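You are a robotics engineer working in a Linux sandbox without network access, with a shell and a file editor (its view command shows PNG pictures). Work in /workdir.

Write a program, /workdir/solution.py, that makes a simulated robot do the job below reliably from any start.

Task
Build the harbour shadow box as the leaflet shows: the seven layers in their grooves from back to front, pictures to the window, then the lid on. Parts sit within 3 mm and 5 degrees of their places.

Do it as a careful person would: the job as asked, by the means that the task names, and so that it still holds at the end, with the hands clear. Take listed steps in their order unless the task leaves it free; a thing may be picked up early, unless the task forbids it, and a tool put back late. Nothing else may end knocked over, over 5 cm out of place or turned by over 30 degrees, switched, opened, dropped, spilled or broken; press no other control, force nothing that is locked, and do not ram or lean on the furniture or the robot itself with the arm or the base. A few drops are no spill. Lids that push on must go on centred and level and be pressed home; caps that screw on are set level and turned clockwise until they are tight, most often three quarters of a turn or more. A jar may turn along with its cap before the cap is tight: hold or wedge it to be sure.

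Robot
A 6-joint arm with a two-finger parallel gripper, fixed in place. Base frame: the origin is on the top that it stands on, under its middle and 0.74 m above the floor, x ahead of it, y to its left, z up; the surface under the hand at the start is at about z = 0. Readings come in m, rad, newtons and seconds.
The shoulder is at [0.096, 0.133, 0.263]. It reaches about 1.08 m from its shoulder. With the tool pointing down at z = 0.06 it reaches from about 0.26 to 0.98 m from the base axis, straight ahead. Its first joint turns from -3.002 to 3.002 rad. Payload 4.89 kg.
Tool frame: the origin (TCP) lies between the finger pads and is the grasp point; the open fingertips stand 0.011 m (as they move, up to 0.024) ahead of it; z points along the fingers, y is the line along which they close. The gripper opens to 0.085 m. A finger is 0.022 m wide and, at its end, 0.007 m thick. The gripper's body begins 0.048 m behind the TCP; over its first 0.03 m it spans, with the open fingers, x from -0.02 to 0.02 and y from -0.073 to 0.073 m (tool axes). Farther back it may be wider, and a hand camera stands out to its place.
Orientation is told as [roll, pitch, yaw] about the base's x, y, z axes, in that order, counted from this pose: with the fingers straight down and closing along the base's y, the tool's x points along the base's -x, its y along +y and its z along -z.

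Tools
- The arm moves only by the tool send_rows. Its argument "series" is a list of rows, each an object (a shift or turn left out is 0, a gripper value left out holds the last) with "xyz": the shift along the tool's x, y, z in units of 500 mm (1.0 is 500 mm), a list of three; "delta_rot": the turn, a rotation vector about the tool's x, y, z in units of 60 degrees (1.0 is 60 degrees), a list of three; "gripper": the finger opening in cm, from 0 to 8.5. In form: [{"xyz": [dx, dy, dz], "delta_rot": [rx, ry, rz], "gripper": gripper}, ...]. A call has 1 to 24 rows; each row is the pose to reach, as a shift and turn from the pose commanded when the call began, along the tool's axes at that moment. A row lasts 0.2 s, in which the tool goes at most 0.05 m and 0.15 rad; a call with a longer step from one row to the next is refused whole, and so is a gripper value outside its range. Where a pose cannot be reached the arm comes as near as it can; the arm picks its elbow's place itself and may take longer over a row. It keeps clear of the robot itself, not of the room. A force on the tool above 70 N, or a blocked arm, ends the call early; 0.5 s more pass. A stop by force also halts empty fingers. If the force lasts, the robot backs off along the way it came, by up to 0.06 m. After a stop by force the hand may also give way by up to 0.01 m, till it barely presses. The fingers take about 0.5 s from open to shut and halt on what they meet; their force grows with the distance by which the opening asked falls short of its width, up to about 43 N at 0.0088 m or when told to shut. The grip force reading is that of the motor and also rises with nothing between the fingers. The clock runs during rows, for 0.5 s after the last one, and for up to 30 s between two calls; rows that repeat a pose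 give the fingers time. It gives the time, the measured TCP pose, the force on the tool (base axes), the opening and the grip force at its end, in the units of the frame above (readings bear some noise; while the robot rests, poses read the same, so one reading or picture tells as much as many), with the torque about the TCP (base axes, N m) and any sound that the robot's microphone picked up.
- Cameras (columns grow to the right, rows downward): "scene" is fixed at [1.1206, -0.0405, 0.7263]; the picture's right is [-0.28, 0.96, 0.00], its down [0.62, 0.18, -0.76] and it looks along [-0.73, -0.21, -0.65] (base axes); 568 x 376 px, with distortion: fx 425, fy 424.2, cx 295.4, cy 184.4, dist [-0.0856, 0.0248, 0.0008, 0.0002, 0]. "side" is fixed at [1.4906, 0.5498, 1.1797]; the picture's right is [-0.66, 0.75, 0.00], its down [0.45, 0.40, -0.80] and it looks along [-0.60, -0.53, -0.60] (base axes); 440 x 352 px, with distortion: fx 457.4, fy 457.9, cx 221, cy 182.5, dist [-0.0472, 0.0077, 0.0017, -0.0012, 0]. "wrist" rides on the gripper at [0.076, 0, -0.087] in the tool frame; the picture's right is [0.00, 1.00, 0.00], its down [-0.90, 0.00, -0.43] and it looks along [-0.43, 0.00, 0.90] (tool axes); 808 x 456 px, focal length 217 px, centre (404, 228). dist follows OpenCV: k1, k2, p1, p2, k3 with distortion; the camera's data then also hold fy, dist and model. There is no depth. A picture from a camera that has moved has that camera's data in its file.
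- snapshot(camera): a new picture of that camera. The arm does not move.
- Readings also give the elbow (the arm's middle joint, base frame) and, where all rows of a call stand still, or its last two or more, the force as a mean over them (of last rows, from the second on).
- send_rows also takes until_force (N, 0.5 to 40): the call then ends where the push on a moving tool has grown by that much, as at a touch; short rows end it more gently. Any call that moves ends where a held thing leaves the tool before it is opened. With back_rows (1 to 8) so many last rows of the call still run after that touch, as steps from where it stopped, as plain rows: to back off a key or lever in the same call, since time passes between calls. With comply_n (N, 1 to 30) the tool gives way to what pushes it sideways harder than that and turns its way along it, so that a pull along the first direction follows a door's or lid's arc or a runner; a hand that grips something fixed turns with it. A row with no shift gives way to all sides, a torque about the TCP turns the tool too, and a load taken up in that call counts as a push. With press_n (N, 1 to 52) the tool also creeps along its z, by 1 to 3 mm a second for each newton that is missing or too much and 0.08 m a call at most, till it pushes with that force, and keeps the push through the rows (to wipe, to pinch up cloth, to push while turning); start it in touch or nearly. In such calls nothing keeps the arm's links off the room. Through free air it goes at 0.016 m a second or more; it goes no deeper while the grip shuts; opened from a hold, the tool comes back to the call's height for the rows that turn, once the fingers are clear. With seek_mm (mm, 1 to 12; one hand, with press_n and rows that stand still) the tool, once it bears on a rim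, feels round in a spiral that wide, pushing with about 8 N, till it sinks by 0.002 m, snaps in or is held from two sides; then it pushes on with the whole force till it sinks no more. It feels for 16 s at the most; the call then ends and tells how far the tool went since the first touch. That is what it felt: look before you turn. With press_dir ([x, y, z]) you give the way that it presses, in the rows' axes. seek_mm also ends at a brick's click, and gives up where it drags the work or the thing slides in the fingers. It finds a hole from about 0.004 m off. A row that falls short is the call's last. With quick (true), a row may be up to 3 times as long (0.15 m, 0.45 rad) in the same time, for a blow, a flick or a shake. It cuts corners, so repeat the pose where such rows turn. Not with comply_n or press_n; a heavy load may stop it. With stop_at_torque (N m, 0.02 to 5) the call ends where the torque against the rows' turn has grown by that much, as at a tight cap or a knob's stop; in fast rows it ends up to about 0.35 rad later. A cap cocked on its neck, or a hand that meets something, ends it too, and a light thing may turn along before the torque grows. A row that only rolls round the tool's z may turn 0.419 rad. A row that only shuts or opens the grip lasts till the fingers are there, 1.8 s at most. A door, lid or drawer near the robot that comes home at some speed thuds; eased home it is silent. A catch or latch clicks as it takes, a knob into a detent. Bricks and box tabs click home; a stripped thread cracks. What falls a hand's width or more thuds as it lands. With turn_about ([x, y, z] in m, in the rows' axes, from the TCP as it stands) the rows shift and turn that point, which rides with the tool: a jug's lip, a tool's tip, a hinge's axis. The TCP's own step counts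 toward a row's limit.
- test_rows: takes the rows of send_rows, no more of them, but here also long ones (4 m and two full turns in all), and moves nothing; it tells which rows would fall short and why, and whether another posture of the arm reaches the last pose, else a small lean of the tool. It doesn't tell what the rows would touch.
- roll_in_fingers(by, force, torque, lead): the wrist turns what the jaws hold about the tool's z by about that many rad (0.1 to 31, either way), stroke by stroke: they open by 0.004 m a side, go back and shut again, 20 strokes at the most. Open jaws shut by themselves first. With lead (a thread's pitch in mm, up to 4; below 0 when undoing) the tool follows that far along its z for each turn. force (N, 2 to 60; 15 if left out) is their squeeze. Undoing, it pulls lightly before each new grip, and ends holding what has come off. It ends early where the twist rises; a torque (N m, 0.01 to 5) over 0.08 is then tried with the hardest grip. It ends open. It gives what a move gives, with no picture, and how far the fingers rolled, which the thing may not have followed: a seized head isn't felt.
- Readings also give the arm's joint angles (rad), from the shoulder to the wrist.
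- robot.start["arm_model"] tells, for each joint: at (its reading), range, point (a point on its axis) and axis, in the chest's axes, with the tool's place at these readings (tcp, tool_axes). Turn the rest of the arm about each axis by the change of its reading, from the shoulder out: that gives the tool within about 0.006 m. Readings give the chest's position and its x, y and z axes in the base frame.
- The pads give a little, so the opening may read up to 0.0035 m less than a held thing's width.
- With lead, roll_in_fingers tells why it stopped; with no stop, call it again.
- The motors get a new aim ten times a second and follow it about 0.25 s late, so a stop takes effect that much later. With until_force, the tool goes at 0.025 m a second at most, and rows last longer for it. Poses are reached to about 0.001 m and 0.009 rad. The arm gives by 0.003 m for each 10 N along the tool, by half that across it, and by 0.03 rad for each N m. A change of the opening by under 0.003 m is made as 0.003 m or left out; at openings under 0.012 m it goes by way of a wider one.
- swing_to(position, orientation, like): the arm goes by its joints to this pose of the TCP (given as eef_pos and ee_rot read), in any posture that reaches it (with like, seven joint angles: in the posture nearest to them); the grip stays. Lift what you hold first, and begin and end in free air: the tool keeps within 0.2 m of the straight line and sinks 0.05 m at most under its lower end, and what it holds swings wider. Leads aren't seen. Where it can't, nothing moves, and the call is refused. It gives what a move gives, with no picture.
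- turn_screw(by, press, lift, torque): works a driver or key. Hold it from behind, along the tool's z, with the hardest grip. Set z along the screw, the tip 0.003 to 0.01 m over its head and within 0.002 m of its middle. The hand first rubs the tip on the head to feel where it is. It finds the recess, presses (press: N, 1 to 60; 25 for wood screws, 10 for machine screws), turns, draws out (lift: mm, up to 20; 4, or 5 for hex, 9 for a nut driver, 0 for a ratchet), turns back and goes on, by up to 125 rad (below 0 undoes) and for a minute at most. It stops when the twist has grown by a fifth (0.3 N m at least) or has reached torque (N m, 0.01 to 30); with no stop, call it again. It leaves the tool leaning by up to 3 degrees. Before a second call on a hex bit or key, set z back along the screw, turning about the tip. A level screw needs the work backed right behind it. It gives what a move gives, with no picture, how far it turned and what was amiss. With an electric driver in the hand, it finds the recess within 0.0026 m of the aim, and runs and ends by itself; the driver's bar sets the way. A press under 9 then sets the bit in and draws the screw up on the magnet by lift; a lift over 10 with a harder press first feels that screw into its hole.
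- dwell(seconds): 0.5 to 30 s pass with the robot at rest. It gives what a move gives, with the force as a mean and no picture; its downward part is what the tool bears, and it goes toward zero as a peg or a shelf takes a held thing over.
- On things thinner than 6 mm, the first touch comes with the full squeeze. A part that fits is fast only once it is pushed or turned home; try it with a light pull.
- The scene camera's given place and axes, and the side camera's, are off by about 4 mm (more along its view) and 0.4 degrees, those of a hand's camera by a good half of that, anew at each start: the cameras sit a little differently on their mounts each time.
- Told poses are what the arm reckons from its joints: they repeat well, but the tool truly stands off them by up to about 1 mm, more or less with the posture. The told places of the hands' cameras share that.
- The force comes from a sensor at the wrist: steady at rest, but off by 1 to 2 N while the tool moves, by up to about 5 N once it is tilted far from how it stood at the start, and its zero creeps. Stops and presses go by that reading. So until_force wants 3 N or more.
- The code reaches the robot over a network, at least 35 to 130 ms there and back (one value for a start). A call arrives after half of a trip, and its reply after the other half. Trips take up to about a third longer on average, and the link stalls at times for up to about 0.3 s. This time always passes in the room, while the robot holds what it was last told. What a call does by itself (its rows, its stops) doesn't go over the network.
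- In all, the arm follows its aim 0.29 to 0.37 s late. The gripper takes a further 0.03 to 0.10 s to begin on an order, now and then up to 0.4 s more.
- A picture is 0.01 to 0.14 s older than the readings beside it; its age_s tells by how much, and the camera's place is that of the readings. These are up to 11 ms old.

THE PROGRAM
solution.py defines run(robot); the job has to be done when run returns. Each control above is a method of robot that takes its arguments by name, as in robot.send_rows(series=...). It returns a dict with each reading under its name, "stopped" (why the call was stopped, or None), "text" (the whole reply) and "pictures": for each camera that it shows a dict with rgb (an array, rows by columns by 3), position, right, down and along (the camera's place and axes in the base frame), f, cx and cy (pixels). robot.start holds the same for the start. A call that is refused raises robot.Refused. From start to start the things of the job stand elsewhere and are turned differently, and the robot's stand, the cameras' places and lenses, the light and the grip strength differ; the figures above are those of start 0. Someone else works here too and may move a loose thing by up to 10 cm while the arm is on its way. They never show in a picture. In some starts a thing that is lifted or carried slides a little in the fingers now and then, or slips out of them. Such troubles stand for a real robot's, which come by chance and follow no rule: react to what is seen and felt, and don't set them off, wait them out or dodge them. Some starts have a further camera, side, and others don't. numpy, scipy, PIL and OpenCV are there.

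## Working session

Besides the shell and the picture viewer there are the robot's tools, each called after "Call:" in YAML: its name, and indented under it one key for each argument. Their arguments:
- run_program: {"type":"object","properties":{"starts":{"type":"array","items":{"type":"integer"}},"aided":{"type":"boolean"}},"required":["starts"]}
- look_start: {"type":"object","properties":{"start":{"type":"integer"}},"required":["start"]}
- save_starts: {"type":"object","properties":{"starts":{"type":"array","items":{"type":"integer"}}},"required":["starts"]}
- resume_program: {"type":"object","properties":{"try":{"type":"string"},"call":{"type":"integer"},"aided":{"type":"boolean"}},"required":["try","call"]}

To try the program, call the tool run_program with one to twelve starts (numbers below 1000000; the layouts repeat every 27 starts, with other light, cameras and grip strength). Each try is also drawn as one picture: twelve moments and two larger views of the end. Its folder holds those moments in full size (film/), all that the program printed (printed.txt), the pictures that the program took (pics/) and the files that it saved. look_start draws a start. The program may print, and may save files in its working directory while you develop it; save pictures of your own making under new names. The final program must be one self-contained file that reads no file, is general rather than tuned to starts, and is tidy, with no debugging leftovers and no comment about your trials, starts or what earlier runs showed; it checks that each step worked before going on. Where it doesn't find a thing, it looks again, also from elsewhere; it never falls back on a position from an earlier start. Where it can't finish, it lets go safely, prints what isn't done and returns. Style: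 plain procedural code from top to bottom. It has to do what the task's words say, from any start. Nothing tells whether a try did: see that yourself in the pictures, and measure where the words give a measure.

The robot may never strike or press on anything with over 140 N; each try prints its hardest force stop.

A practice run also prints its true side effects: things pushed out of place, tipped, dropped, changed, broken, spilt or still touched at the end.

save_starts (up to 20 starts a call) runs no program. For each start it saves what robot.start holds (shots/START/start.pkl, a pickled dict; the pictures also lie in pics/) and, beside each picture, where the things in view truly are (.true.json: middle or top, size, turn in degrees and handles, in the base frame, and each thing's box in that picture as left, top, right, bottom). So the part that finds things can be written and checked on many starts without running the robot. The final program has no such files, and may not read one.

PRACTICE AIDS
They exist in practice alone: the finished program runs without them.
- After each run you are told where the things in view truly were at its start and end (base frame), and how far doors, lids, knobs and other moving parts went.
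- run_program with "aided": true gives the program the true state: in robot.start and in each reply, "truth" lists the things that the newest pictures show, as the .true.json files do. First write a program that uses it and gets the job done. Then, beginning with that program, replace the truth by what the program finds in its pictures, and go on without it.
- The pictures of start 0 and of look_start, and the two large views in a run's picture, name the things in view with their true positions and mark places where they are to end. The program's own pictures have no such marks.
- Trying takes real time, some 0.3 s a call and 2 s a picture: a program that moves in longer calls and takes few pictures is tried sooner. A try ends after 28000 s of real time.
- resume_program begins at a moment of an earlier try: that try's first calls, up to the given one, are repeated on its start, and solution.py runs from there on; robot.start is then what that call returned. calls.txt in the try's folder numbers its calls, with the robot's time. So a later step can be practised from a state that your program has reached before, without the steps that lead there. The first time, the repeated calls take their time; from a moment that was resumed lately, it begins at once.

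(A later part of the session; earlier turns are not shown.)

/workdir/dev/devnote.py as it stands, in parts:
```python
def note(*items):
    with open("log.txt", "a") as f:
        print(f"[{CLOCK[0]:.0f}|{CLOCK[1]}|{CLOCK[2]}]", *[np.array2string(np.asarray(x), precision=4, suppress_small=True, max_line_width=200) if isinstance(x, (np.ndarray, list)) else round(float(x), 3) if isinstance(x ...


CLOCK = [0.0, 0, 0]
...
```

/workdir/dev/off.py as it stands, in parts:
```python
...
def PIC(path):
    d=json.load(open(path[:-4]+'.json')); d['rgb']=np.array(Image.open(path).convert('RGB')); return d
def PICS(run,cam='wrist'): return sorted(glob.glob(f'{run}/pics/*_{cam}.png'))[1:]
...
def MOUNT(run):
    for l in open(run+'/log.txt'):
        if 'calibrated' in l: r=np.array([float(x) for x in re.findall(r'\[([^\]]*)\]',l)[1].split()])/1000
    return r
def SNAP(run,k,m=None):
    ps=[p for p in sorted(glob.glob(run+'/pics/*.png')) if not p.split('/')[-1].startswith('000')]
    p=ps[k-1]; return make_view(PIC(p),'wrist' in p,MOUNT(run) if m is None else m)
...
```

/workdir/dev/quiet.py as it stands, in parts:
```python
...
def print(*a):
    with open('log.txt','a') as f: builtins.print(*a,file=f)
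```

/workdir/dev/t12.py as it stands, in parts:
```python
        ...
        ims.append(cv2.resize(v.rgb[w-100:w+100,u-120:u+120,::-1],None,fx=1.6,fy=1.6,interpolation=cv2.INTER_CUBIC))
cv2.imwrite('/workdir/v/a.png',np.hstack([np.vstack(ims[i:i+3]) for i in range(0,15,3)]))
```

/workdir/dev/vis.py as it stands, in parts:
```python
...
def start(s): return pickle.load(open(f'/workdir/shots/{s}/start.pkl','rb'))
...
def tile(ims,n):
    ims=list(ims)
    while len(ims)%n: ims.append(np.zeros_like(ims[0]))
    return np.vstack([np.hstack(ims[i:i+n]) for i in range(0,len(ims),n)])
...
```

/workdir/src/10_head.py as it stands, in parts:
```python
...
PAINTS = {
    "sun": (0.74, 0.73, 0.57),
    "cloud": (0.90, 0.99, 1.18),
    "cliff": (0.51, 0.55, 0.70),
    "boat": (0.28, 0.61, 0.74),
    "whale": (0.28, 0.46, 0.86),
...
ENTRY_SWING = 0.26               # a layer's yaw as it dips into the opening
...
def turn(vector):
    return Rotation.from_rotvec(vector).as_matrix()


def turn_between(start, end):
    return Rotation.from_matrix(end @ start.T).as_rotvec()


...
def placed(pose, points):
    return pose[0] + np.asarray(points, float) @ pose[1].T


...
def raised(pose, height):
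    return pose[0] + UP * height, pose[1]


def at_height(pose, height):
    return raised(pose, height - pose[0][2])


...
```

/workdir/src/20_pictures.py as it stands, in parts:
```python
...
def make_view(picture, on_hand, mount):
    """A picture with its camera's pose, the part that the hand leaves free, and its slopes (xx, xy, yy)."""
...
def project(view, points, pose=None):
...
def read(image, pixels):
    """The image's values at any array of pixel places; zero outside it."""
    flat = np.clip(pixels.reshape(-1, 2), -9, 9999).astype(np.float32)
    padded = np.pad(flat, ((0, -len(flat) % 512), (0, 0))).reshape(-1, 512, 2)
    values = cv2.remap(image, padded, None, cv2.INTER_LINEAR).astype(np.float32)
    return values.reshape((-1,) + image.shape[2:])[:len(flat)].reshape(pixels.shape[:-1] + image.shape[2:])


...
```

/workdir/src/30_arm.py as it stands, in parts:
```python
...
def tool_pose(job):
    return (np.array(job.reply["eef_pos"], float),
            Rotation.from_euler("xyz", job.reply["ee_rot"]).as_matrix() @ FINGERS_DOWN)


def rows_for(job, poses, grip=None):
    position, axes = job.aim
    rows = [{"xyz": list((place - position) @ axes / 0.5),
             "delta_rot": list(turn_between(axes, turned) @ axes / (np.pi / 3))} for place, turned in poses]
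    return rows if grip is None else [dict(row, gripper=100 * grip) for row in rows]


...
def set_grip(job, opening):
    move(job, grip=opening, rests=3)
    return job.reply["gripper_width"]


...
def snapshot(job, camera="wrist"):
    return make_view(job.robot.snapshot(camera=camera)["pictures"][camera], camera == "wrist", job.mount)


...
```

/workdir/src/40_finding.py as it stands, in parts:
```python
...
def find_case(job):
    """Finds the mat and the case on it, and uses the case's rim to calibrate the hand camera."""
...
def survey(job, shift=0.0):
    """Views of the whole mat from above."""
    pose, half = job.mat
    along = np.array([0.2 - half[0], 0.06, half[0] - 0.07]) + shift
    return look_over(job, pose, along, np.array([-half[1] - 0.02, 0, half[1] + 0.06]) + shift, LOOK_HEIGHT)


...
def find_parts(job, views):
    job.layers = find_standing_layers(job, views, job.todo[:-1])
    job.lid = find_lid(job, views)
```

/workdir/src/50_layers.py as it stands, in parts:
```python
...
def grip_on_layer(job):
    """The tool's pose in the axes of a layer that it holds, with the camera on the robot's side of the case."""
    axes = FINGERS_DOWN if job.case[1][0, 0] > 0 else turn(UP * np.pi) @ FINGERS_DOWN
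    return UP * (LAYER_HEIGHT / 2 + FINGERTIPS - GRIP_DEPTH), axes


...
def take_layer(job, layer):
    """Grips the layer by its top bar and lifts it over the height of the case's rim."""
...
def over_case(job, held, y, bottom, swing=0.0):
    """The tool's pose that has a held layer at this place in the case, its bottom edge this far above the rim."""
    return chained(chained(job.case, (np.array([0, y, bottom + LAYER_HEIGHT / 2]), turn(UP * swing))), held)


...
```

```bash
cd /workdir; cat src/50_layers.py src/60_lid.py src/90_run.py
```

```text
# ---------------------------------------------------------------- the layers

def grip_on_layer(job):
    """The tool's pose in the axes of a layer that it holds, with the camera on the robot's side of the case."""
    axes = FINGERS_DOWN if job.case[1][0, 0] > 0 else turn(UP * np.pi) @ FINGERS_DOWN
    return UP * (LAYER_HEIGHT / 2 + FINGERTIPS - GRIP_DEPTH), axes


def holds_layer(job):
    return 0.001 < job.reply["gripper_width"] < 0.0031


def look_at_layer(job, name, layer):
    """The layer's pose from two close views; None where it isn't there."""
    top = placed(layer, UP * LAYER_HEIGHT / 2)
    axes = tool_axes(wrist_yaw(layer[1] @ grip_on_layer(job)[1]))
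    views = [look_from(job, top + axes @ [-0.055, side, -0.107], axes)
             for side in sorted((-0.06, 0.06), key=lambda side: side * (top - job.aim[0]) @ axes[:, 1])]
    layer, share = fit_pose(views, layer, standing_model, [0.004, 0.004, 0.001, 0.03, 0.003, 0.02], (7, 3, 1.5), obstacles(job))
    front, back = face_colours(job, views, layer)
    note("close", name, layer[0], turn_between(np.eye(3), layer[1]), share, front, back, paint_gap(front, back, name))
    return layer if share > 0.55 and paint_gap(front, back, name) < 0.55 else None


def locate_layer(job, name):
    """Looks where the layer was last seen, then all over the mat."""
    for attempt in range(3):
        layer = look_at_layer(job, name, job.layers[name]) if name in job.layers else None
        if layer is not None:
            job.layers[name] = layer
            return layer
        job.layers = find_standing_layers(job, survey(job, 0.025 * attempt), job.todo[:-1])
    raise GiveUp(f"the {name} layer was not found")


def take_layer(job, layer):
    """Grips the layer by its top bar and lifts it over the height of the case's rim."""
    grasp = chained(layer, grip_on_layer(job))
    grasp = grasp[0], tool_axes(wrist_yaw(grasp[1]))
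    if move(job, *way_to(job, raised(grasp, GRIP_DEPTH + 0.012), CLEAR_HEIGHT), grip=0.025):
        return False
    if move(job, grasp, until_force=5):
        return False
    set_grip(job, 0)
    if not holds_layer(job):
        set_grip(job, 0.025)
        return False
    job.taken_from = grasp
    return not move(job, raised(grasp, 0.02), step=0.01) and holds_layer(job)


def over_case(job, held, y, bottom, swing=0.0):
    """The tool's pose that has a held layer at this place in the case, its bottom edge this far above the rim."""
    return chained(chained(job.case, (np.array([0, y, bottom + LAYER_HEIGHT / 2]), turn(UP * swing))), held)


def slide_in_fingers(job, view, held):
    """How far the layer lies from where the hand is thought to hold it, checked against two more backgrounds."""
    slides = [measure_held(view, chained(tool_pose(job), inverse(held)))]
    if slides[0] is not None and abs(slides[0][0]) < 0.0015 and abs(slides[0][2]) < 0.003:
        return np.zeros(3)
    position, axes = job.aim
    for swing in (0.55, -1.0):
        if move(job, (position, turn(UP * swing) @ axes), rests=1):
            break
        slides.append(measure_held(snapshot(job), chained(tool_pose(job), inverse(held))))
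    note("slides", *slides)
    return np.median([np.zeros(3) if slide is None else slide for slide in slides], axis=0)


def grip_anew(job, held):
    """Stands the layer across the case's rim, which levels it, and grips it at the right height again."""
    standing = over_case(job, held, 0, 0, -1.0)
    if move(job, *way_to(job, raised(standing, 0.022), standing[0][2] + 0.022), step=0.02):
        return
    if move(job, raised(standing, -0.003), until_force=5) == "slip":
        return
    set_grip(job, 0.006)
    move(job, at_height(job.aim, standing[0][2]), step=0.01)
    set_grip(job, 0)


def lower_into_groove(job, held, groove):
    """Dips the layer into the opening askew, where it has room, squares it up and lowers it into its groove."""
    y = (groove - 3) * GROOVE_PITCH
    entry = np.clip(y, -0.02, 0.02)
    release = over_case(job, held, y, SEATED_TOP - LAYER_HEIGHT + GRIP_DEPTH + (0.010 if groove in (0, 6) else 0.004))
    trouble = (move(job, over_case(job, held, entry, 0.018, ENTRY_SWING))
               or move(job, over_case(job, held, entry, -0.0035, ENTRY_SWING), until_force=3.5)
               or move(job, over_case(job, held, y, -0.0035), step=0.003, turn_step=0.05)
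               or move(job, release, until_force=8))
    note("lowered", trouble, job.reply["eef_pos"], job.reply["ft_force"], job.reply["torque"])
    return job.aim[0][2] < release[0][2] + 0.015


def insert_layer(job, groove):
    """Carries the held layer to its groove and lets it go there, unless it slips from the fingers before."""
    held = grip_on_layer(job)
    entry = np.clip((groove - 3) * GROOVE_PITCH, -0.02, 0.02)
    for attempt, aside in enumerate(((0, 0), (0, 0), (0.0015, 0.001), (-0.0015, -0.001), (0, 0))):
        if attempt and holds_layer(job):
            grip_anew(job, held)
        hover = over_case(job, held, entry, 0.018, ENTRY_SWING)
        if not holds_layer(job) or move(job, *way_to(job, hover, hover[0][2]), step=0.035, rests=1) == "slip":
            return
        view = snapshot(job)
        slide = slide_in_fingers(job, view, held)
        if not holds_layer(job):
            return
        if case_has_shifted(job, view) or abs(slide[2]) > 0.003 and not attempt:
            continue
        held = held[0] - slide * [1, 0, 0], held[1]
        if lower_into_groove(job, (held[0] + [*aside, 0], held[1]), groove):
            set_grip(job, 0.012)
            return
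    raise GiveUp("a layer would not go into its groove")


def is_seated(job, name, groove):
    """Whether the layer's painted top edge shows at the height of a seated one all along its groove."""
    y = (groove - 3) * GROOVE_PITCH
    axes = job.case[1] @ grip_on_layer(job)[1]
    view = look_from(job, placed(job.case, [0, y - 0.04, 0.075]) - 0.05 * axes[:, 0], axes)
    if case_has_shifted(job, view):
        return is_seated(job, name, groove)
    shares = []
    for aside in np.arange(-0.0015, 0.0016, 0.0005):
        edge = placed(job.case, [[x, y + aside, SEATED_TOP] for x in np.linspace(-0.066, 0.066, 30)])
        edge = edge[in_sight(view, edge)]
        own, behind = (read(view.rgb, project(view, edge - back * job.case[1][:, 1])) / job.wood for back in (0, 0.0025))
        painted = [colour_gap(colour, PAINTS[name], 0) < 0.3 for colour in own]
        shares.append(np.mean(painted & (np.linalg.norm(own - behind, axis=1) > 0.2)))
    note("seated", name, np.round(shares, 2))
    return max(shares) > 0.7


def install_layer(job, name, groove):
    for _ in range(5):
        if take_layer(job, locate_layer(job, name)):
            insert_layer(job, groove)
        if job.reply["gripper_width"] < 0.005:
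            set_grip(job, 0.012)
        near_case = np.linalg.norm((job.aim[0] - job.case[0])[:2]) < 0.08
        if near_case and is_seated(job, name, groove):
            return
    raise GiveUp(f"the {name} layer could not be put in")


# ---------------------------------------------------------------- the lid

def holds_lid(job):
    return 0.015 < job.reply["gripper_width"] < 0.03


def look_at_lid(job, lid):
    """The lid's pose from two close views; None where it isn't there."""
    outward = np.arctan2(lid[0][1], lid[0][0])
    yaw = (yaw_of(lid[1]) - outward + np.pi / 2) % np.pi - np.pi / 2 + outward
    axes = tool_axes(yaw, LID_LEANS[0])
    spots = [lid[0] + turn(UP * yaw) @ [0.07, side, 0] for side in (-0.03, 0.03)]
    views = [look_from(job, *at_height((spot, axes), max(CLEAR_HEIGHT, lid[0][2] + 0.08))) for spot in spots]
    boxes = obstacles(job) if lid[0][2] < job.case[0][2] - 0.02 else []
    lid, share = fit_pose(views, lid, lid_model, [0.004, 0.004, 0.003, 0.02, 0.02, 0.03], (6, 3, 1.5), boxes)
    note("lid close", lid[0], turn_between(np.eye(3), lid[1]), share)
    return lid if share > 0.45 and knob_shows(views, lid, boxes) else None


def locate_lid(job):
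    for attempt in range(3):
        lid = job.lid and look_at_lid(job, job.lid)
        if lid is not None:
            return lid
        job.lid = find_lid(job, survey(job, 0.025 * attempt))
    raise GiveUp("the lid was not found")


def way_out(job, lid, tool):
    """The shortest level shift that takes the lid from under the robot's base plate and keeps it off the case."""
    outline = placed(lid, spread(LID_LINES, 12, 0).reshape(-1, 3))
    shifts = plane_grid((0, 0), 0.2, 0.0, 0.01).reshape(-1, 3)
    for shift in shifts[np.argsort(np.linalg.norm(shifts, axis=1))]:
        swept = outline + np.linspace(0, 1, 12)[:, None, None] * shift
        if gap_to(swept[-1] * [1, 1, 0] + UP * BASE_PLATE[0][2], BASE_PLATE).min() > 0.009 and (
                np.linalg.norm(shift) < 0.005 or
                gap_to(swept, case_box(job.case)).min() > 0.02
                and elbow_is_clear(job, at_height((tool[0] + shift, tool[1]), CLEAR_HEIGHT + 0.02))
                and in_reach(job, (tool[0] + shift, tool[1]))):
            note("way out", shift)
            return shift
    raise GiveUp("the lid cannot be got from under the robot's base")


def take_lid(job, lid):
    """Grips the lid by its knob and lifts it. Gives the tool's pose in the lid's axes, or None."""
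    yaw = (yaw_of(lid[1]) + np.pi / 2) % np.pi - np.pi / 2
    for lean in LID_LEANS:
        axes = tool_axes(yaw, lean)
        grasp = placed(lid, UP * (0.004 + 0.011 * np.sin(lean))) - FINGERTIPS * axes[:, 2], axes
        if in_reach(job, *(raised(grasp, height) for height in (0.15, 0.1, 0.05, 0, -0.005))):
            break
    else:
        raise GiveUp("the lid is out of reach")
    if move(job, *way_to(job, raised(grasp, 0.035), CLEAR_HEIGHT), grip=0.045, step=0.03):
        return None
    move(job, grasp, until_force=6)
    set_grip(job, 0)
    if not holds_lid(job):
        set_grip(job, 0.045)
        return None
    job.taken_from = grasp
    held = chained(inverse(lid), tool_pose(job))
    lifted = raised(grasp, 0.03)
    return None if move(job, lifted, (lifted[0] + way_out(job, lid, lifted), axes), step=0.012) else held


def set_lid_on_case(job, held):
    """Lowers the held lid into the opening, presses it home and lets go."""
    lid = chained(job.aim, inverse(held))
    flip = turn(UP * np.pi * (lid[1][:, 0] @ job.case[1][:, 0] < 0))
    seat = chained(job.case, (UP * (LID_TOP - LID_PLUG), flip))
    hover = raised(chained(seat, held), 0.03)
    if move(job, *way_to(job, hover, hover[0][2]), step=0.03, rests=1) or not holds_lid(job):
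        return
    view = snapshot(job)
    lid, share = fit_pose([view], chained(tool_pose(job), inverse(held)), lid_model,
                          [0.003, 0.001, 0.003, 0.002, 0.004, 0.02], (8, 4, 1.5))
    seen = chained(inverse(lid), tool_pose(job))
    note("lid in hand", (seen[0] - held[0]) * 1000, turn_between(held[1], seen[1]), share)
    if share > 0.4:
        held = seen
    home = chained(seat, held)
    if move(job, raised(home, 0.012), step=0.02):
        return
    move(job, raised(home, -0.008), until_force=10)
    note("lid down", (tool_pose(job)[0] - home[0]) * 1000, job.reply["ft_force"], job.reply["torque"])
    job.lid = seat
    set_grip(job, 0.045)


def install_lid(job):
    for _ in range(5):
        held = take_lid(job, locate_lid(job))
        if held:
            set_lid_on_case(job, held)
        if job.reply["gripper_width"] < 0.04:
            set_grip(job, 0.045)
        lid = look_at_lid(job, job.lid)
        if lid is not None:
            corners = placed(inverse(job.case), placed(lid, LID_LINES[:, 0]))
            misses = np.abs(corners) - [CASE_LENGTH / 2, CASE_DEPTH / 2, LID_TOP - LID_PLUG]
            note("lid misses", misses.T * 1000)
            if np.abs(misses).max() < 0.0028:
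                return
    raise GiveUp("the lid could not be put on")


# ---------------------------------------------------------------- the job

def let_go_safely(job):
    """Sets whatever is in the fingers down where it was taken from."""
    if job.taken_from and (holds_layer(job) or holds_lid(job)):
        move(job, *way_to(job, raised(job.taken_from, 0.03), job.taken_from[0][2] + 0.16), step=0.03)
        move(job, job.taken_from, until_force=4)
        set_grip(job, job.reply["gripper_width"] + 0.02)


def run(robot):
    job = SimpleNamespace(robot=robot, reply=robot.start, mount=np.zeros(6), taken_from=None, searches=0,
                          todo=[*PAINTS, "lid"])
    job.aim = tool_pose(job)
    try:
        set_grip(job, 0.025)
        find_parts(job, find_case(job))
        for groove, name in enumerate(PAINTS):
            install_layer(job, name, groove)
            job.todo.remove(name)
        install_lid(job)
        print("The shadow box is built.")
    except (GiveUp, robot.Refused) as trouble:
        let_go_safely(job)
        print(f"Stopped: {trouble}. Not done: {', '.join(job.todo)}.")
    move(job, at_height(job.aim, max(job.aim[0][2], LOOK_HEIGHT)))
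```

```bash
cd /workdir; cat dev/build.sh dev/devnote.py dev/off.py dev/ed.py dev/rep.py dev/x1.py; ls runs | tail -30; ls runs/014_start123
```

```text
#!/bin/bash
cd /workdir
cat src/*.py dev/devnote.py $1 > solution.py
python3 -m py_compile solution.py && wc -l solution.py
rm -rf __pycache__


def note(*items):
    with open("log.txt", "a") as f:
        print(f"[{CLOCK[0]:.0f}|{CLOCK[1]}|{CLOCK[2]}]", *[np.array2string(np.asarray(x), precision=4, suppress_small=True, max_line_width=200) if isinstance(x, (np.ndarray, list)) else round(float(x), 3) if isinstance(x, (float, np.floating)) else x for x in items], file=f)


CLOCK = [0.0, 0, 0]
_run = run


class Spy:
    def __init__(self, robot):
        self._robot = robot
        self.start = robot.start
        self.Refused = robot.Refused

    def __getattr__(self, name):
        def call(**kw):
            r = getattr(self._robot, name)(**kw)
            CLOCK[1] += 1
            if name == "snapshot":
                CLOCK[2] += 1
            CLOCK[0] = r.get("time_s", CLOCK[0])
            if name == "send_rows" and (r["stopped"] or "out of reach" in r["text"]):
                note("STOP", r["eef_pos"], r["ee_rot"], r["ft_force"], r["gripper_width"], r["grip_force"], (r["stopped"] or "reach")[:60])
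            if "leant" in r.get("text", "") or r.get("elbow", [0])[0] < -0.08:
                note("Error LEANT", r["eef_pos"], r["elbow"], [l for l in r["text"].splitlines() if "leant" in l])
            return r
        return call


def run(robot):
    import traceback
    try:
        _run(Spy(robot))
    except Exception:
        note(traceback.format_exc())
        print("EXCEPTION")
import sys,glob,pickle,time,numpy as np,cv2
sys.path.insert(0,'/workdir/dev')
from vis import tile
src=''.join(open(f).read() for f in sorted(glob.glob('/workdir/src/*.py')))
exec(compile(src,'src','exec'),globals())
np.set_printoptions(precision=2,suppress=True,linewidth=160)
def P(run,n): return pickle.load(open(f'{run}/{n}.pkl','rb'))
def V(run,n,mount=np.zeros(6)): return make_view(P(run,n),True,mount)
def TR(run,ns):
    T={}
    for n in ns:
        for t in P(run,n)['truth']: T[t['name'].replace(' layer','').replace('shadow box ','')]=t
    return T
RUNS=['/workdir/runs/005_start2']+sorted(glob.glob('/workdir/runs/008_*'))
QUIET=[False]
def note(*items):
    if not QUIET[0]: print('   ',*[np.round(x,3) if isinstance(x,(np.ndarray,float,np.floating)) else x for x in items])
import json
from PIL import Image
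def PIC(path):
    d=json.load(open(path[:-4]+'.json')); d['rgb']=np.array(Image.open(path).convert('RGB')); return d
def PICS(run,cam='wrist'): return sorted(glob.glob(f'{run}/pics/*_{cam}.png'))[1:]
import re
def MOUNT(run):
    for l in open(run+'/log.txt'):
        if 'calibrated' in l: r=np.array([float(x) for x in re.findall(r'\[([^\]]*)\]',l)[1].split()])/1000
    return r
def SNAP(run,k,m=None):
    ps=[p for p in sorted(glob.glob(run+'/pics/*.png')) if not p.split('/')[-1].startswith('000')]
    p=ps[k-1]; return make_view(PIC(p),'wrist' in p,MOUNT(run) if m is None else m)
def TOOL(v):
    cam=np.array([[0,-.9,-.43],[1,0,0],[0,-.43,.9]]); cam/=np.linalg.norm(cam,axis=0)
    R=v.told[1]@cam.T; return v.told[0]-R@CAMERA_IN_TOOL,R
def sub(f,a,b):
    s=open('/workdir/src/'+f).read(); assert a in s,(f,a); open('/workdir/src/'+f,'w').write(s.replace(a,b))
def between(f,a,b,new):
    s=open('/workdir/src/'+f).read(); i=s.index(a); j=s.index(b,i) if b else len(s); open('/workdir/src/'+f,'w').write(s[:i]+new+s[j:])
import sys,re,glob
for d in sorted(glob.glob(f'/workdir/runs/{sys.argv[1]}_*')):
    print('==',d.split('/')[-1],open(d+'/printed.txt').read().strip()[-90:]); n=0; last=''
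    for l in open(d+'/log.txt'):
        if ' close ' in l and 'lid' not in l: last=l.split()[2]
        if 'lid close' in l: last='lid'
        bad='left the tool' in l or 'slides' in l or 'anew' in l or 'Error' in l or 'lowered touch' in l or ('STOP' in l and 'reach' in l) or l.startswith('  File') or 'RECOVER' in l
        m=re.search(r'seated \w+ \[(.*)\]',l)
        if m and max(map(float,m[1].split()))<0.9: bad=True
        m=re.search(r'lid down \[(.*?)\]',l)
        if m and abs(float(m[1].split()[2]))>2: bad=True
        if bad:
            n+=1
            if n<int(sys.argv[2]) : print('  ',last,re.sub(r'stopped in row (\d+): the held thing left the tool.*',r'SLIP row \1',l.strip())[:170])


def _run(robot):
    job = SimpleNamespace(robot=robot, reply=robot.start, mount=np.zeros(6), searches=0)
    job.aim = tool_pose(job)
    job.case = np.array([0.4297, -0.2051, 0.1462]), np.eye(3)
    def tru(tag):
        T = {t["name"]: t for t in robot.snapshot(camera="wrist")["truth"]}
        t = T["boat layer"]; c = T["shadow box case"]
        note(tag, "rel", (np.array(t["centre"]) - tool_pose(job)[0]) * 1000, t["yaw"], t["tilt"], t["foot_top_z"], "case", c["centre"], c["yaw"])
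    held = grip_on_layer(job)
    for dx, dy in ((0.002, 0), (-0.002, 0), (0.003, 0), (-0.003, 0), (0, 0.002), (0, -0.003), (0.004, 0)):
        h = held[0] + [dx, dy, 0], held[1]
        hover = over_case(job, h, 0, 0.018, ENTRY_SWING)
        move(job, hover, rests=1)
        note("== dx", dx, dy)
        a = move(job, over_case(job, h, 0, -0.004, ENTRY_SWING), until_force=3)
        b = a or move(job, over_case(job, h, 0, -0.004), step=0.003, turn_step=0.05)
        note("square", a, b, job.reply["ft_force"], job.reply["torque"])
        if not b:
            c = move(job, over_case(job, h, 0, -0.06), until_force=7)
            note("down", c, job.reply["eef_pos"], job.reply["ft_force"], job.reply["torque"])
            tru("in")
        move(job, at_height(job.aim, hover[0][2]), step=0.015)
        tru("out")
        grip_anew(job, held)
        move(job, over_case(job, held, 0, 0.018, 0.0), rests=1)
        tru("anew")
008_start7
009_start100
009_start101
009_start102
010_start103
010_start110
011_start110
012_start111
012_start112
012_start113
012_start114
012_start115
012_start116
012_start117
012_start118
012_start119
012_start120
012_start121
012_start122
013_start119
014_start123
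014_start124
014_start125
014_start126
014_start127
014_start128
014_start129
014_start130
014_start131
014_start132
calls.txt
film
film.png
log.txt
pics
printed.txt
solution.py
```

```bash
cd /workdir; ls shots | head -40 | tr '\n' ' '; ls shots/0/pics; python3 -c "
import json
for t in json.load(open('shots/0/pics/000_scene.true.json')) if True else []:
    print(t)
" | cut -c1-420; cat dev/vis.py; tail -5 runs/014_start125/calls.txt | cut -c1-200; sed -n 172,182p runs/014_start125/calls.txt | cut -c1-160
```

```text
0 1 10 11 12 13 14 15 16 17 18 19 2 20 21 22 23 24 25 26 27 28 29 3 4 5 6 7 8 9 000_scene.json
000_scene.png
000_scene.true.json
000_side.json
000_side.png
000_side.true.json
000_wrist.json
000_wrist.png
000_wrist.true.json
time_s
things
import numpy as np, cv2, pickle, json, glob
def proj(pic,P):
    P=np.asarray(P,float); d=P-np.asarray(pic['position'])
    z=d@np.asarray(pic['along']); x=d@np.asarray(pic['right'])/z; y=d@np.asarray(pic['down'])/z
    if 'dist' in pic:
        k1,k2,p1,p2,k3=pic['dist']; r2=x*x+y*y; g=1+k1*r2+k2*r2*r2+k3*r2**3
        x,y=x*g+2*p1*x*y+p2*(r2+2*x*x), y*g+p1*(r2+2*y*y)+2*p2*x*y
    return np.stack([pic['cx']+pic['f']*x,pic['cy']+pic.get('fy',pic['f'])*y],-1)
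def rect(pic,o,u,v,nu,nv,interp=cv2.INTER_CUBIC):
    U,V=np.meshgrid(np.arange(nu),np.arange(nv))
    P=np.asarray(o)+U[...,None]*np.asarray(u)+V[...,None]*np.asarray(v)
    m=proj(pic,P).astype(np.float32)
    return cv2.remap(np.ascontiguousarray(pic['rgb'][:,:,::-1]),m[...,0],m[...,1],interp)
def start(s): return pickle.load(open(f'/workdir/shots/{s}/start.pkl','rb'))
def truth(s):
    T={}
    for f in glob.glob(f'/workdir/shots/{s}/pics/*.true.json'):
        for t in json.load(open(f))['things']: T[t['name']]=t
    return T
def L(run,n): return pickle.load(open(glob.glob(f'/workdir/runs/{run}_*/{n}.pkl')[0],'rb'))
def tile(ims,n):
    ims=list(ims)
    while len(ims)%n: ims.append(np.zeros_like(ims[0]))
    return np.vstack([np.hstack(ims[i:i+n]) for i in range(0,len(ims),n)])
def ray(pic,u,v):
    d=np.asarray(pic['along'])+(u+.5-pic['cx'])/pic['f']*np.asarray(pic['right'])+(v+.5-pic['cy'])/pic['f']*np.asarray(pic['down'])
    return np.asarray(pic['position']),d/np.linalg.norm(d)
def tri(rays):
    A=sum(np.eye(3)-np.outer(d,d) for o,d in rays); b=sum((np.eye(3)-np.outer(d,d))@o for o,d in rays)
    return np.linalg.solve(A,b)
234 341.3 s send_rows
235 341.3 s snapshot
236 343.4 s send_rows
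237 343.4 s snapshot
238 348.6 s send_rows
172 264.1 s send_rows
173 264.1 s snapshot
174 265.9 s send_rows
175 267.8 s send_rows
176 269.2 s send_rows
177 270.3 s send_rows
178 271.6 s send_rows
179 273.0 s send_rows
180 274.5 s send_rows
181 274.5 s snapshot
182 276.0 s send_rows
```

View /workdir/start0/pics/000_scene.png

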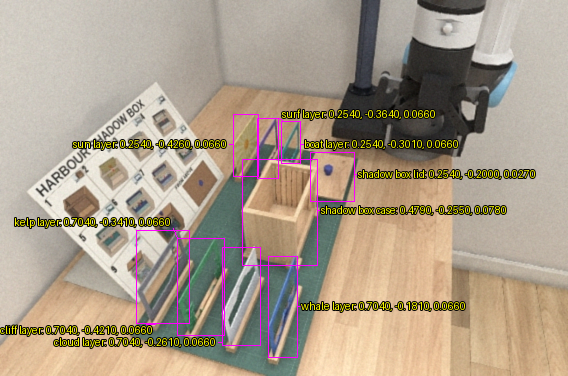

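```bash
cd /workdir; python3 -c "
import json
for t in json.load(open('shots/0/pics/000_scene.true.json'))['things']:
    print(t)
" | cut -c1-520; python3 - <<'E'
import pickle,glob
for f in sorted(glob.glob('/workdir/runs/008_start34/*.pkl'))[-3:]:
    d=pickle.load(open(f,'rb'))
    print(f,[t for t in d.get('truth',[]) if 'sun' in t['name']])
E
python3 - <<'E'
import pickle
s=pickle.load(open('/workdir/shots/0/start.pkl','rb'))
print(s.keys()); print(s['arm_model'])
E
```

```text
{'name': 'sun layer', 'centre': [0.254, -0.426, 0.066], 'size': [0.152, 0.114, 0.002], 'yaw': -180.0, 'tilt': 89, 'foot_top_z': [0.009, 0.123], 'box': [233, 114, 258, 176]}
{'name': 'cloud layer', 'centre': [0.704, -0.261, 0.066], 'size': [0.152, 0.114, 0.002], 'yaw': -180.0, 'tilt': 89, 'foot_top_z': [0.009, 0.123], 'box': [222, 247, 260, 345]}
{'name': 'cliff layer', 'centre': [0.704, -0.421, 0.066], 'size': [0.152, 0.114, 0.002], 'yaw': -180.0, 'tilt': 89, 'foot_top_z': [0.009, 0.123], 'box': [136, 230, 189, 323]}
{'name': 'boat layer', 'centre': [0.254, -0.301, 0.066], 'size': [0.152, 0.114, 0.002], 'yaw': -180.0, 'tilt': 89, 'foot_top_z': [0.009, 0.123], 'box': [281, 121, 300, 163]}
{'name': 'whale layer', 'centre': [0.704, -0.181, 0.066], 'size': [0.152, 0.114, 0.002], 'yaw': -180.0, 'tilt': 88, 'foot_top_z': [0.009, 0.123], 'box': [268, 256, 297, 357]}
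{'name': 'surf layer', 'centre': [0.254, -0.364, 0.066], 'size': [0.152, 0.114, 0.002], 'yaw': -180.0, 'tilt': 89, 'foot_top_z': [0.009, 0.123], 'box': [257, 118, 278, 178]}
{'name': 'kelp layer', 'centre': [0.704, -0.341, 0.066], 'size': [0.152, 0.114, 0.002], 'yaw': -180.0, 'tilt': 88, 'foot_top_z': [0.009, 0.123], 'box': [177, 238, 224, 335]}
{'name': 'shadow box lid', 'centre': [0.254, -0.2, 0.027], 'size': [0.177, 0.111, 0.036], 'yaw': -180.0, 'tilt': 0, 'foot_top_z': [0.009, 0.045], 'box': [310, 152, 354, 201]}
{'name': 'shadow box case', 'centre': [0.479, -0.255, 0.078], 'size': [0.177, 0.111, 0.138], 'yaw': -180.0, 'tilt': 0, 'foot_top_z': [0.009, 0.147], 'box': [242, 159, 317, 265]}
/workdir/runs/008_start34/whale_over.pkl [{'name': 'sun layer', 'centre': [0.334, -0.367, 0.066], 'size': [0.152, 0.114, 0.002], 'yaw': -180.0, 'tilt': 97, 'foot_top_z': [0.009, 0.122]}]
/workdir/runs/008_start34/whale_shut.pkl [{'name': 'sun layer', 'centre': [0.334, -0.367, 0.066], 'size': [0.152, 0.114, 0.002], 'yaw': -180.0, 'tilt': 97, 'foot_top_z': [0.009, 0.122]}]
/workdir/runs/008_start34/whale_up.pkl [{'name': 'sun layer', 'centre': [0.334, -0.367, 0.066], 'size': [0.152, 0.114, 0.002], 'yaw': -180.0, 'tilt': 97, 'foot_top_z': [0.009, 0.122]}]
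dict_keys(['stopped', 'text', 'time_s', 'eef_pos', 'ee_rot', 'ft_force', 'torque', 'gripper_width', 'grip_force', 'joint angles', 'elbow', 'chest position', 'chest axes', 'pictures', 'arm_model'])
{'at': [-0.26128, 0.08849, 0.0, 1.61984, 1.70955, 1.57045, -0.26023], 'range': [[-2.96706, 2.96706], [-1.65806, 1.95477], [0.0, 0.0], [0.03491, 2.86234], [-1.15192, 4.76475], [-2.96706, 2.96706], [-3.05433, 3.05433]], 'point': [[0.06, 0.0, 0.0], [0.0956, 0.1333, 0.0], [0.0956, 0.1333, 0.0], [0.0981, -0.0029, 0.4234], [0.4732, -0.1032, 0.3696], [0.506, 0.0195, 0.3696], [0.6028, -0.0063, 0.2697]], 'axis': [[0.0, 0.0, 1.0], [0.2583, 0.9661, 0.0], [0.0, 0.0, 0.0], [0.2583, 0.9661, 0.0], [-0.2583, -0.9661, 0.0], [-0.9661, 0.2583, -0.001], [0.0011, 0.0001, -1.0]], 'slides': [False, False, False, False, False, False, False], 'tcp': [0.6029, -0.0063, 0.1276], 'tool_axes': [[-1.0, 0.0009, -0.0011], [0.0009, 1.0, 0.0001], [0.0011, 0.0001, -1.0]]}
```

```bash
cd /workdir; cat > dev/t20.py <<'E'
exec(open('/workdir/dev/off.py').read())
run='/workdir/runs/014_start126'
m=MOUNT(run)
views=[make_view(PIC(p),True,m) for p in PICS(run)]
poses={}
for l in open(run+'/log.txt'):
    if '] close ' in l:
        n=l.split()[2]; a=re.findall(r'\[([^\]]*)\]',l); k=int(a[0].split('|')[2])
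        if n not in poses: poses[n]=(k,(np.array(a[1].split(),float),turn(np.array(a[2].split(),float))))
ims=[]
for n,(k,p) in poses.items():
    u,w=np.meshgrid(np.arange(-0.08,0.08,0.0004),np.arange(0.061,-0.061,-0.0004))
    pts=placed(p,np.stack([u,0*u,w],-1))
    vs=[SNAP(run,j) for j in (k-1,k)]
    v=max(vs,key=lambda v:(v.pose[0]-p[0])@p[1][:,1])
    im=read(v.rgb,project(v,pts)).astype(np.uint8)[:,:,::-1].copy()
    cv2.putText(im,n,(150,300),0,0.7,(0,0,255),2); ims.append(im)
cv2.imwrite('/workdir/v/a.png',tile(ims,4))
E
python3 dev/t20.py
```

```text
(no output)
```

View /workdir/v/a.png

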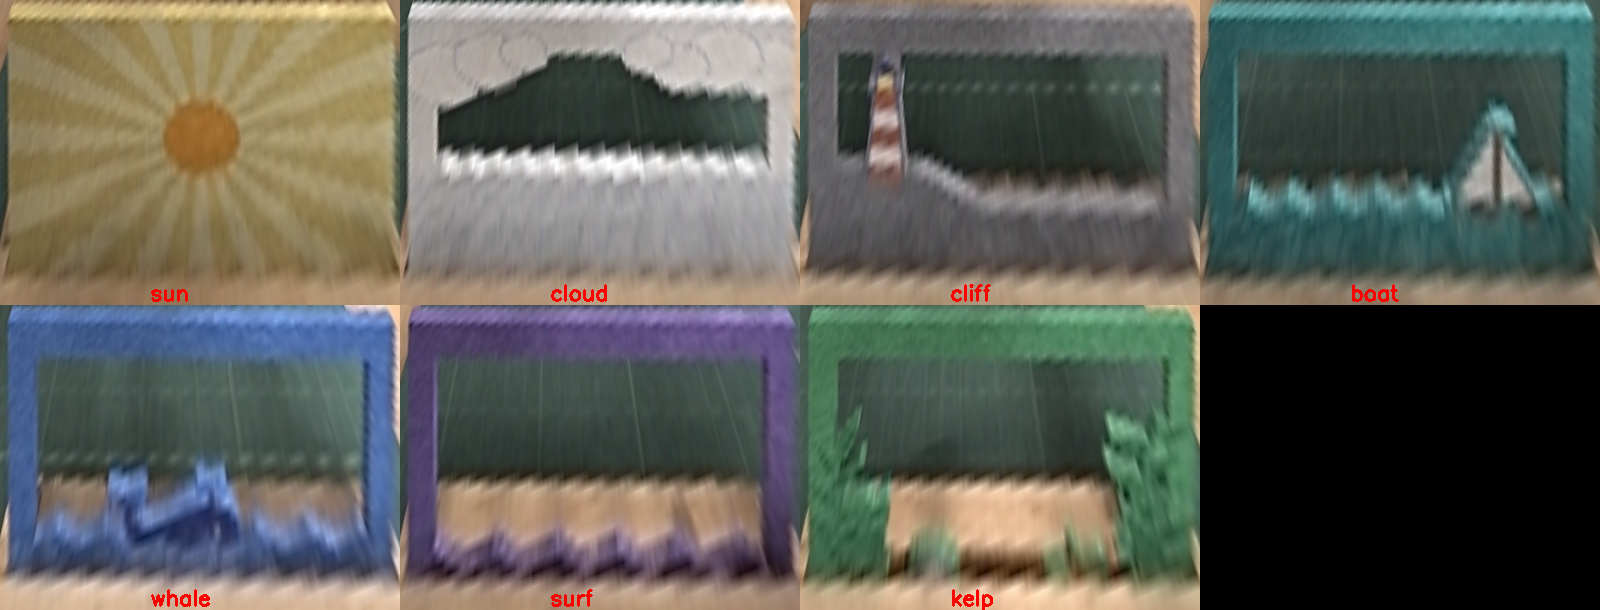

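```bash
cd /workdir; for d in runs/009_* runs/01*; do awk -v d=$(basename $d) '/\] close /{n=$3} /lid close/{n="lid"} /left the tool/{print d,n,$0}' $d/log.txt | sed -E 's/stopped in row ([0-9]+).*/row \1/' | cut -c1-170; done; grep -l "left the tool" runs/00[1-8]*/log.txt runs/00[1-8]*/printed.txt 2>/dev/null | head -20
```

```text
014_start123 sun [72|45|20] STOP [ 0.2975 -0.399   0.283 ] [-0.002  0.007  0.047] [ 0.1 -1.  -0.7] 0.0 23.7 row 6
014_start124 whale [213|132|43] STOP [ 0.6552 -0.1346  0.2788] [-0.002  0.     0.   ] [-0.3 -0.4 -0.4] 0.0 24.4 row 4
014_start125 kelp [272|178|57] STOP [ 0.7043 -0.343   0.2623] [0.    0.    0.002] [ 0.4 -0.3 -0.5] 0.0 21.3 row 4
014_start127 cliff [126|79|28] STOP [ 0.704  -0.4226  0.2712] [0.    0.002 0.002] [-0.5  0.   0.5] 0.0 23.0 row 4
014_start130 cloud [100|65|26] STOP [ 0.7036 -0.2135  0.1484] [ 0.     0.    -0.002] [0.3 1.2 0.4] 0.0 20.9 row 2
014_start131 kelp [225|151|46] STOP [ 0.7056 -0.2431  0.2793] [-0.002 -0.002  0.   ] [0.5 0.  0.2] 0.0 18.6 row 4
014_start132 surf [205|129|40] STOP [ 0.254  -0.3666  0.1479] [0.002 0.002 0.005] [ 0.3 -0.1 -0.3] 0.0 20.4 row 2
runs/008_start1/log.txt
runs/008_start13/log.txt
runs/008_start34/log.txt
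runs/008_start7/log.txt
```

```bash
cd /workdir; cat >> dev/devnote.py <<'E'


def save_state(job, tag="state"):
    import pickle
    keep = {k: v for k, v in vars(job).items() if k not in ("robot", "reply")}
    pickle.dump((CLOCK[1], keep), open(f"{tag}_{CLOCK[1]}.pkl", "wb"))


def true_of(job, name, camera="scene"):
    for cam in (camera, "wrist"):
        for t in job.robot.snapshot(camera=cam).get("truth", []):
            if name in t["name"]:
                return t


def self_drop(job, rng, groove):
    held = grip_on_layer(job)
    hover = over_case(job, held, 0, 0.018, ENTRY_SWING)
    start = job.aim
    top = at_height(start, hover[0][2])
    rows = [raised(start, (top[0][2] - start[0][2]) * k / 4) for k in range(1, 5)]
    n = int(np.linalg.norm(hover[0] - top[0]) / 0.035) + 1
    rows += [(top[0] + (hover[0] - top[0]) * k / n, turn(turn_between(top[1], hover[1]) * k / n) @ top[1]) for k in range(1, n + 1)]
    at = int(rng.choice([0, 1, 1, 2, 2, 3, 3, 4, 5, 6, 8]))
    series = rows_for(job, rows[:min(at + 3, len(rows))])
    for k, row in enumerate(series):
        row["gripper"] = 0 if k < min(at, len(series) - 1) else 0.7
    job.reply = job.robot.send_rows(series=series)
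    job.aim = tool_pose(job)
    note("SELF DROP row", at)
E
cat > dev/x3.py <<'E'


def _run(robot):
    job = SimpleNamespace(robot=robot, reply=robot.start, mount=np.zeros(6), taken_from=None, searches=0, todo=[*PAINTS, "lid"])
    job.aim = tool_pose(job)
    rng = np.random.default_rng(int(abs(robot.start["pictures"]["scene"]["position"][0]) * 1e6))
    set_grip(job, 0.025)
    find_parts(job, find_case(job))
    note("FIRST SURVEY ENDS")
    for name in ("sun", "cloud"):
        take_layer(job, job.layers[name])
        self_drop(job, rng, 0)
        set_grip(job, 0.025)
    survey(job)
    note("SECOND SURVEY ENDS")
    for name in ("sun", "cloud"):
        t = true_of(job, name)
        note("TRUE", t)
        print(name, t and (t["centre"], t["yaw"], t["tilt"], t["foot_top_z"]))
E
dev/build.sh dev/x3.py
```

```text
1090 solution.py
```

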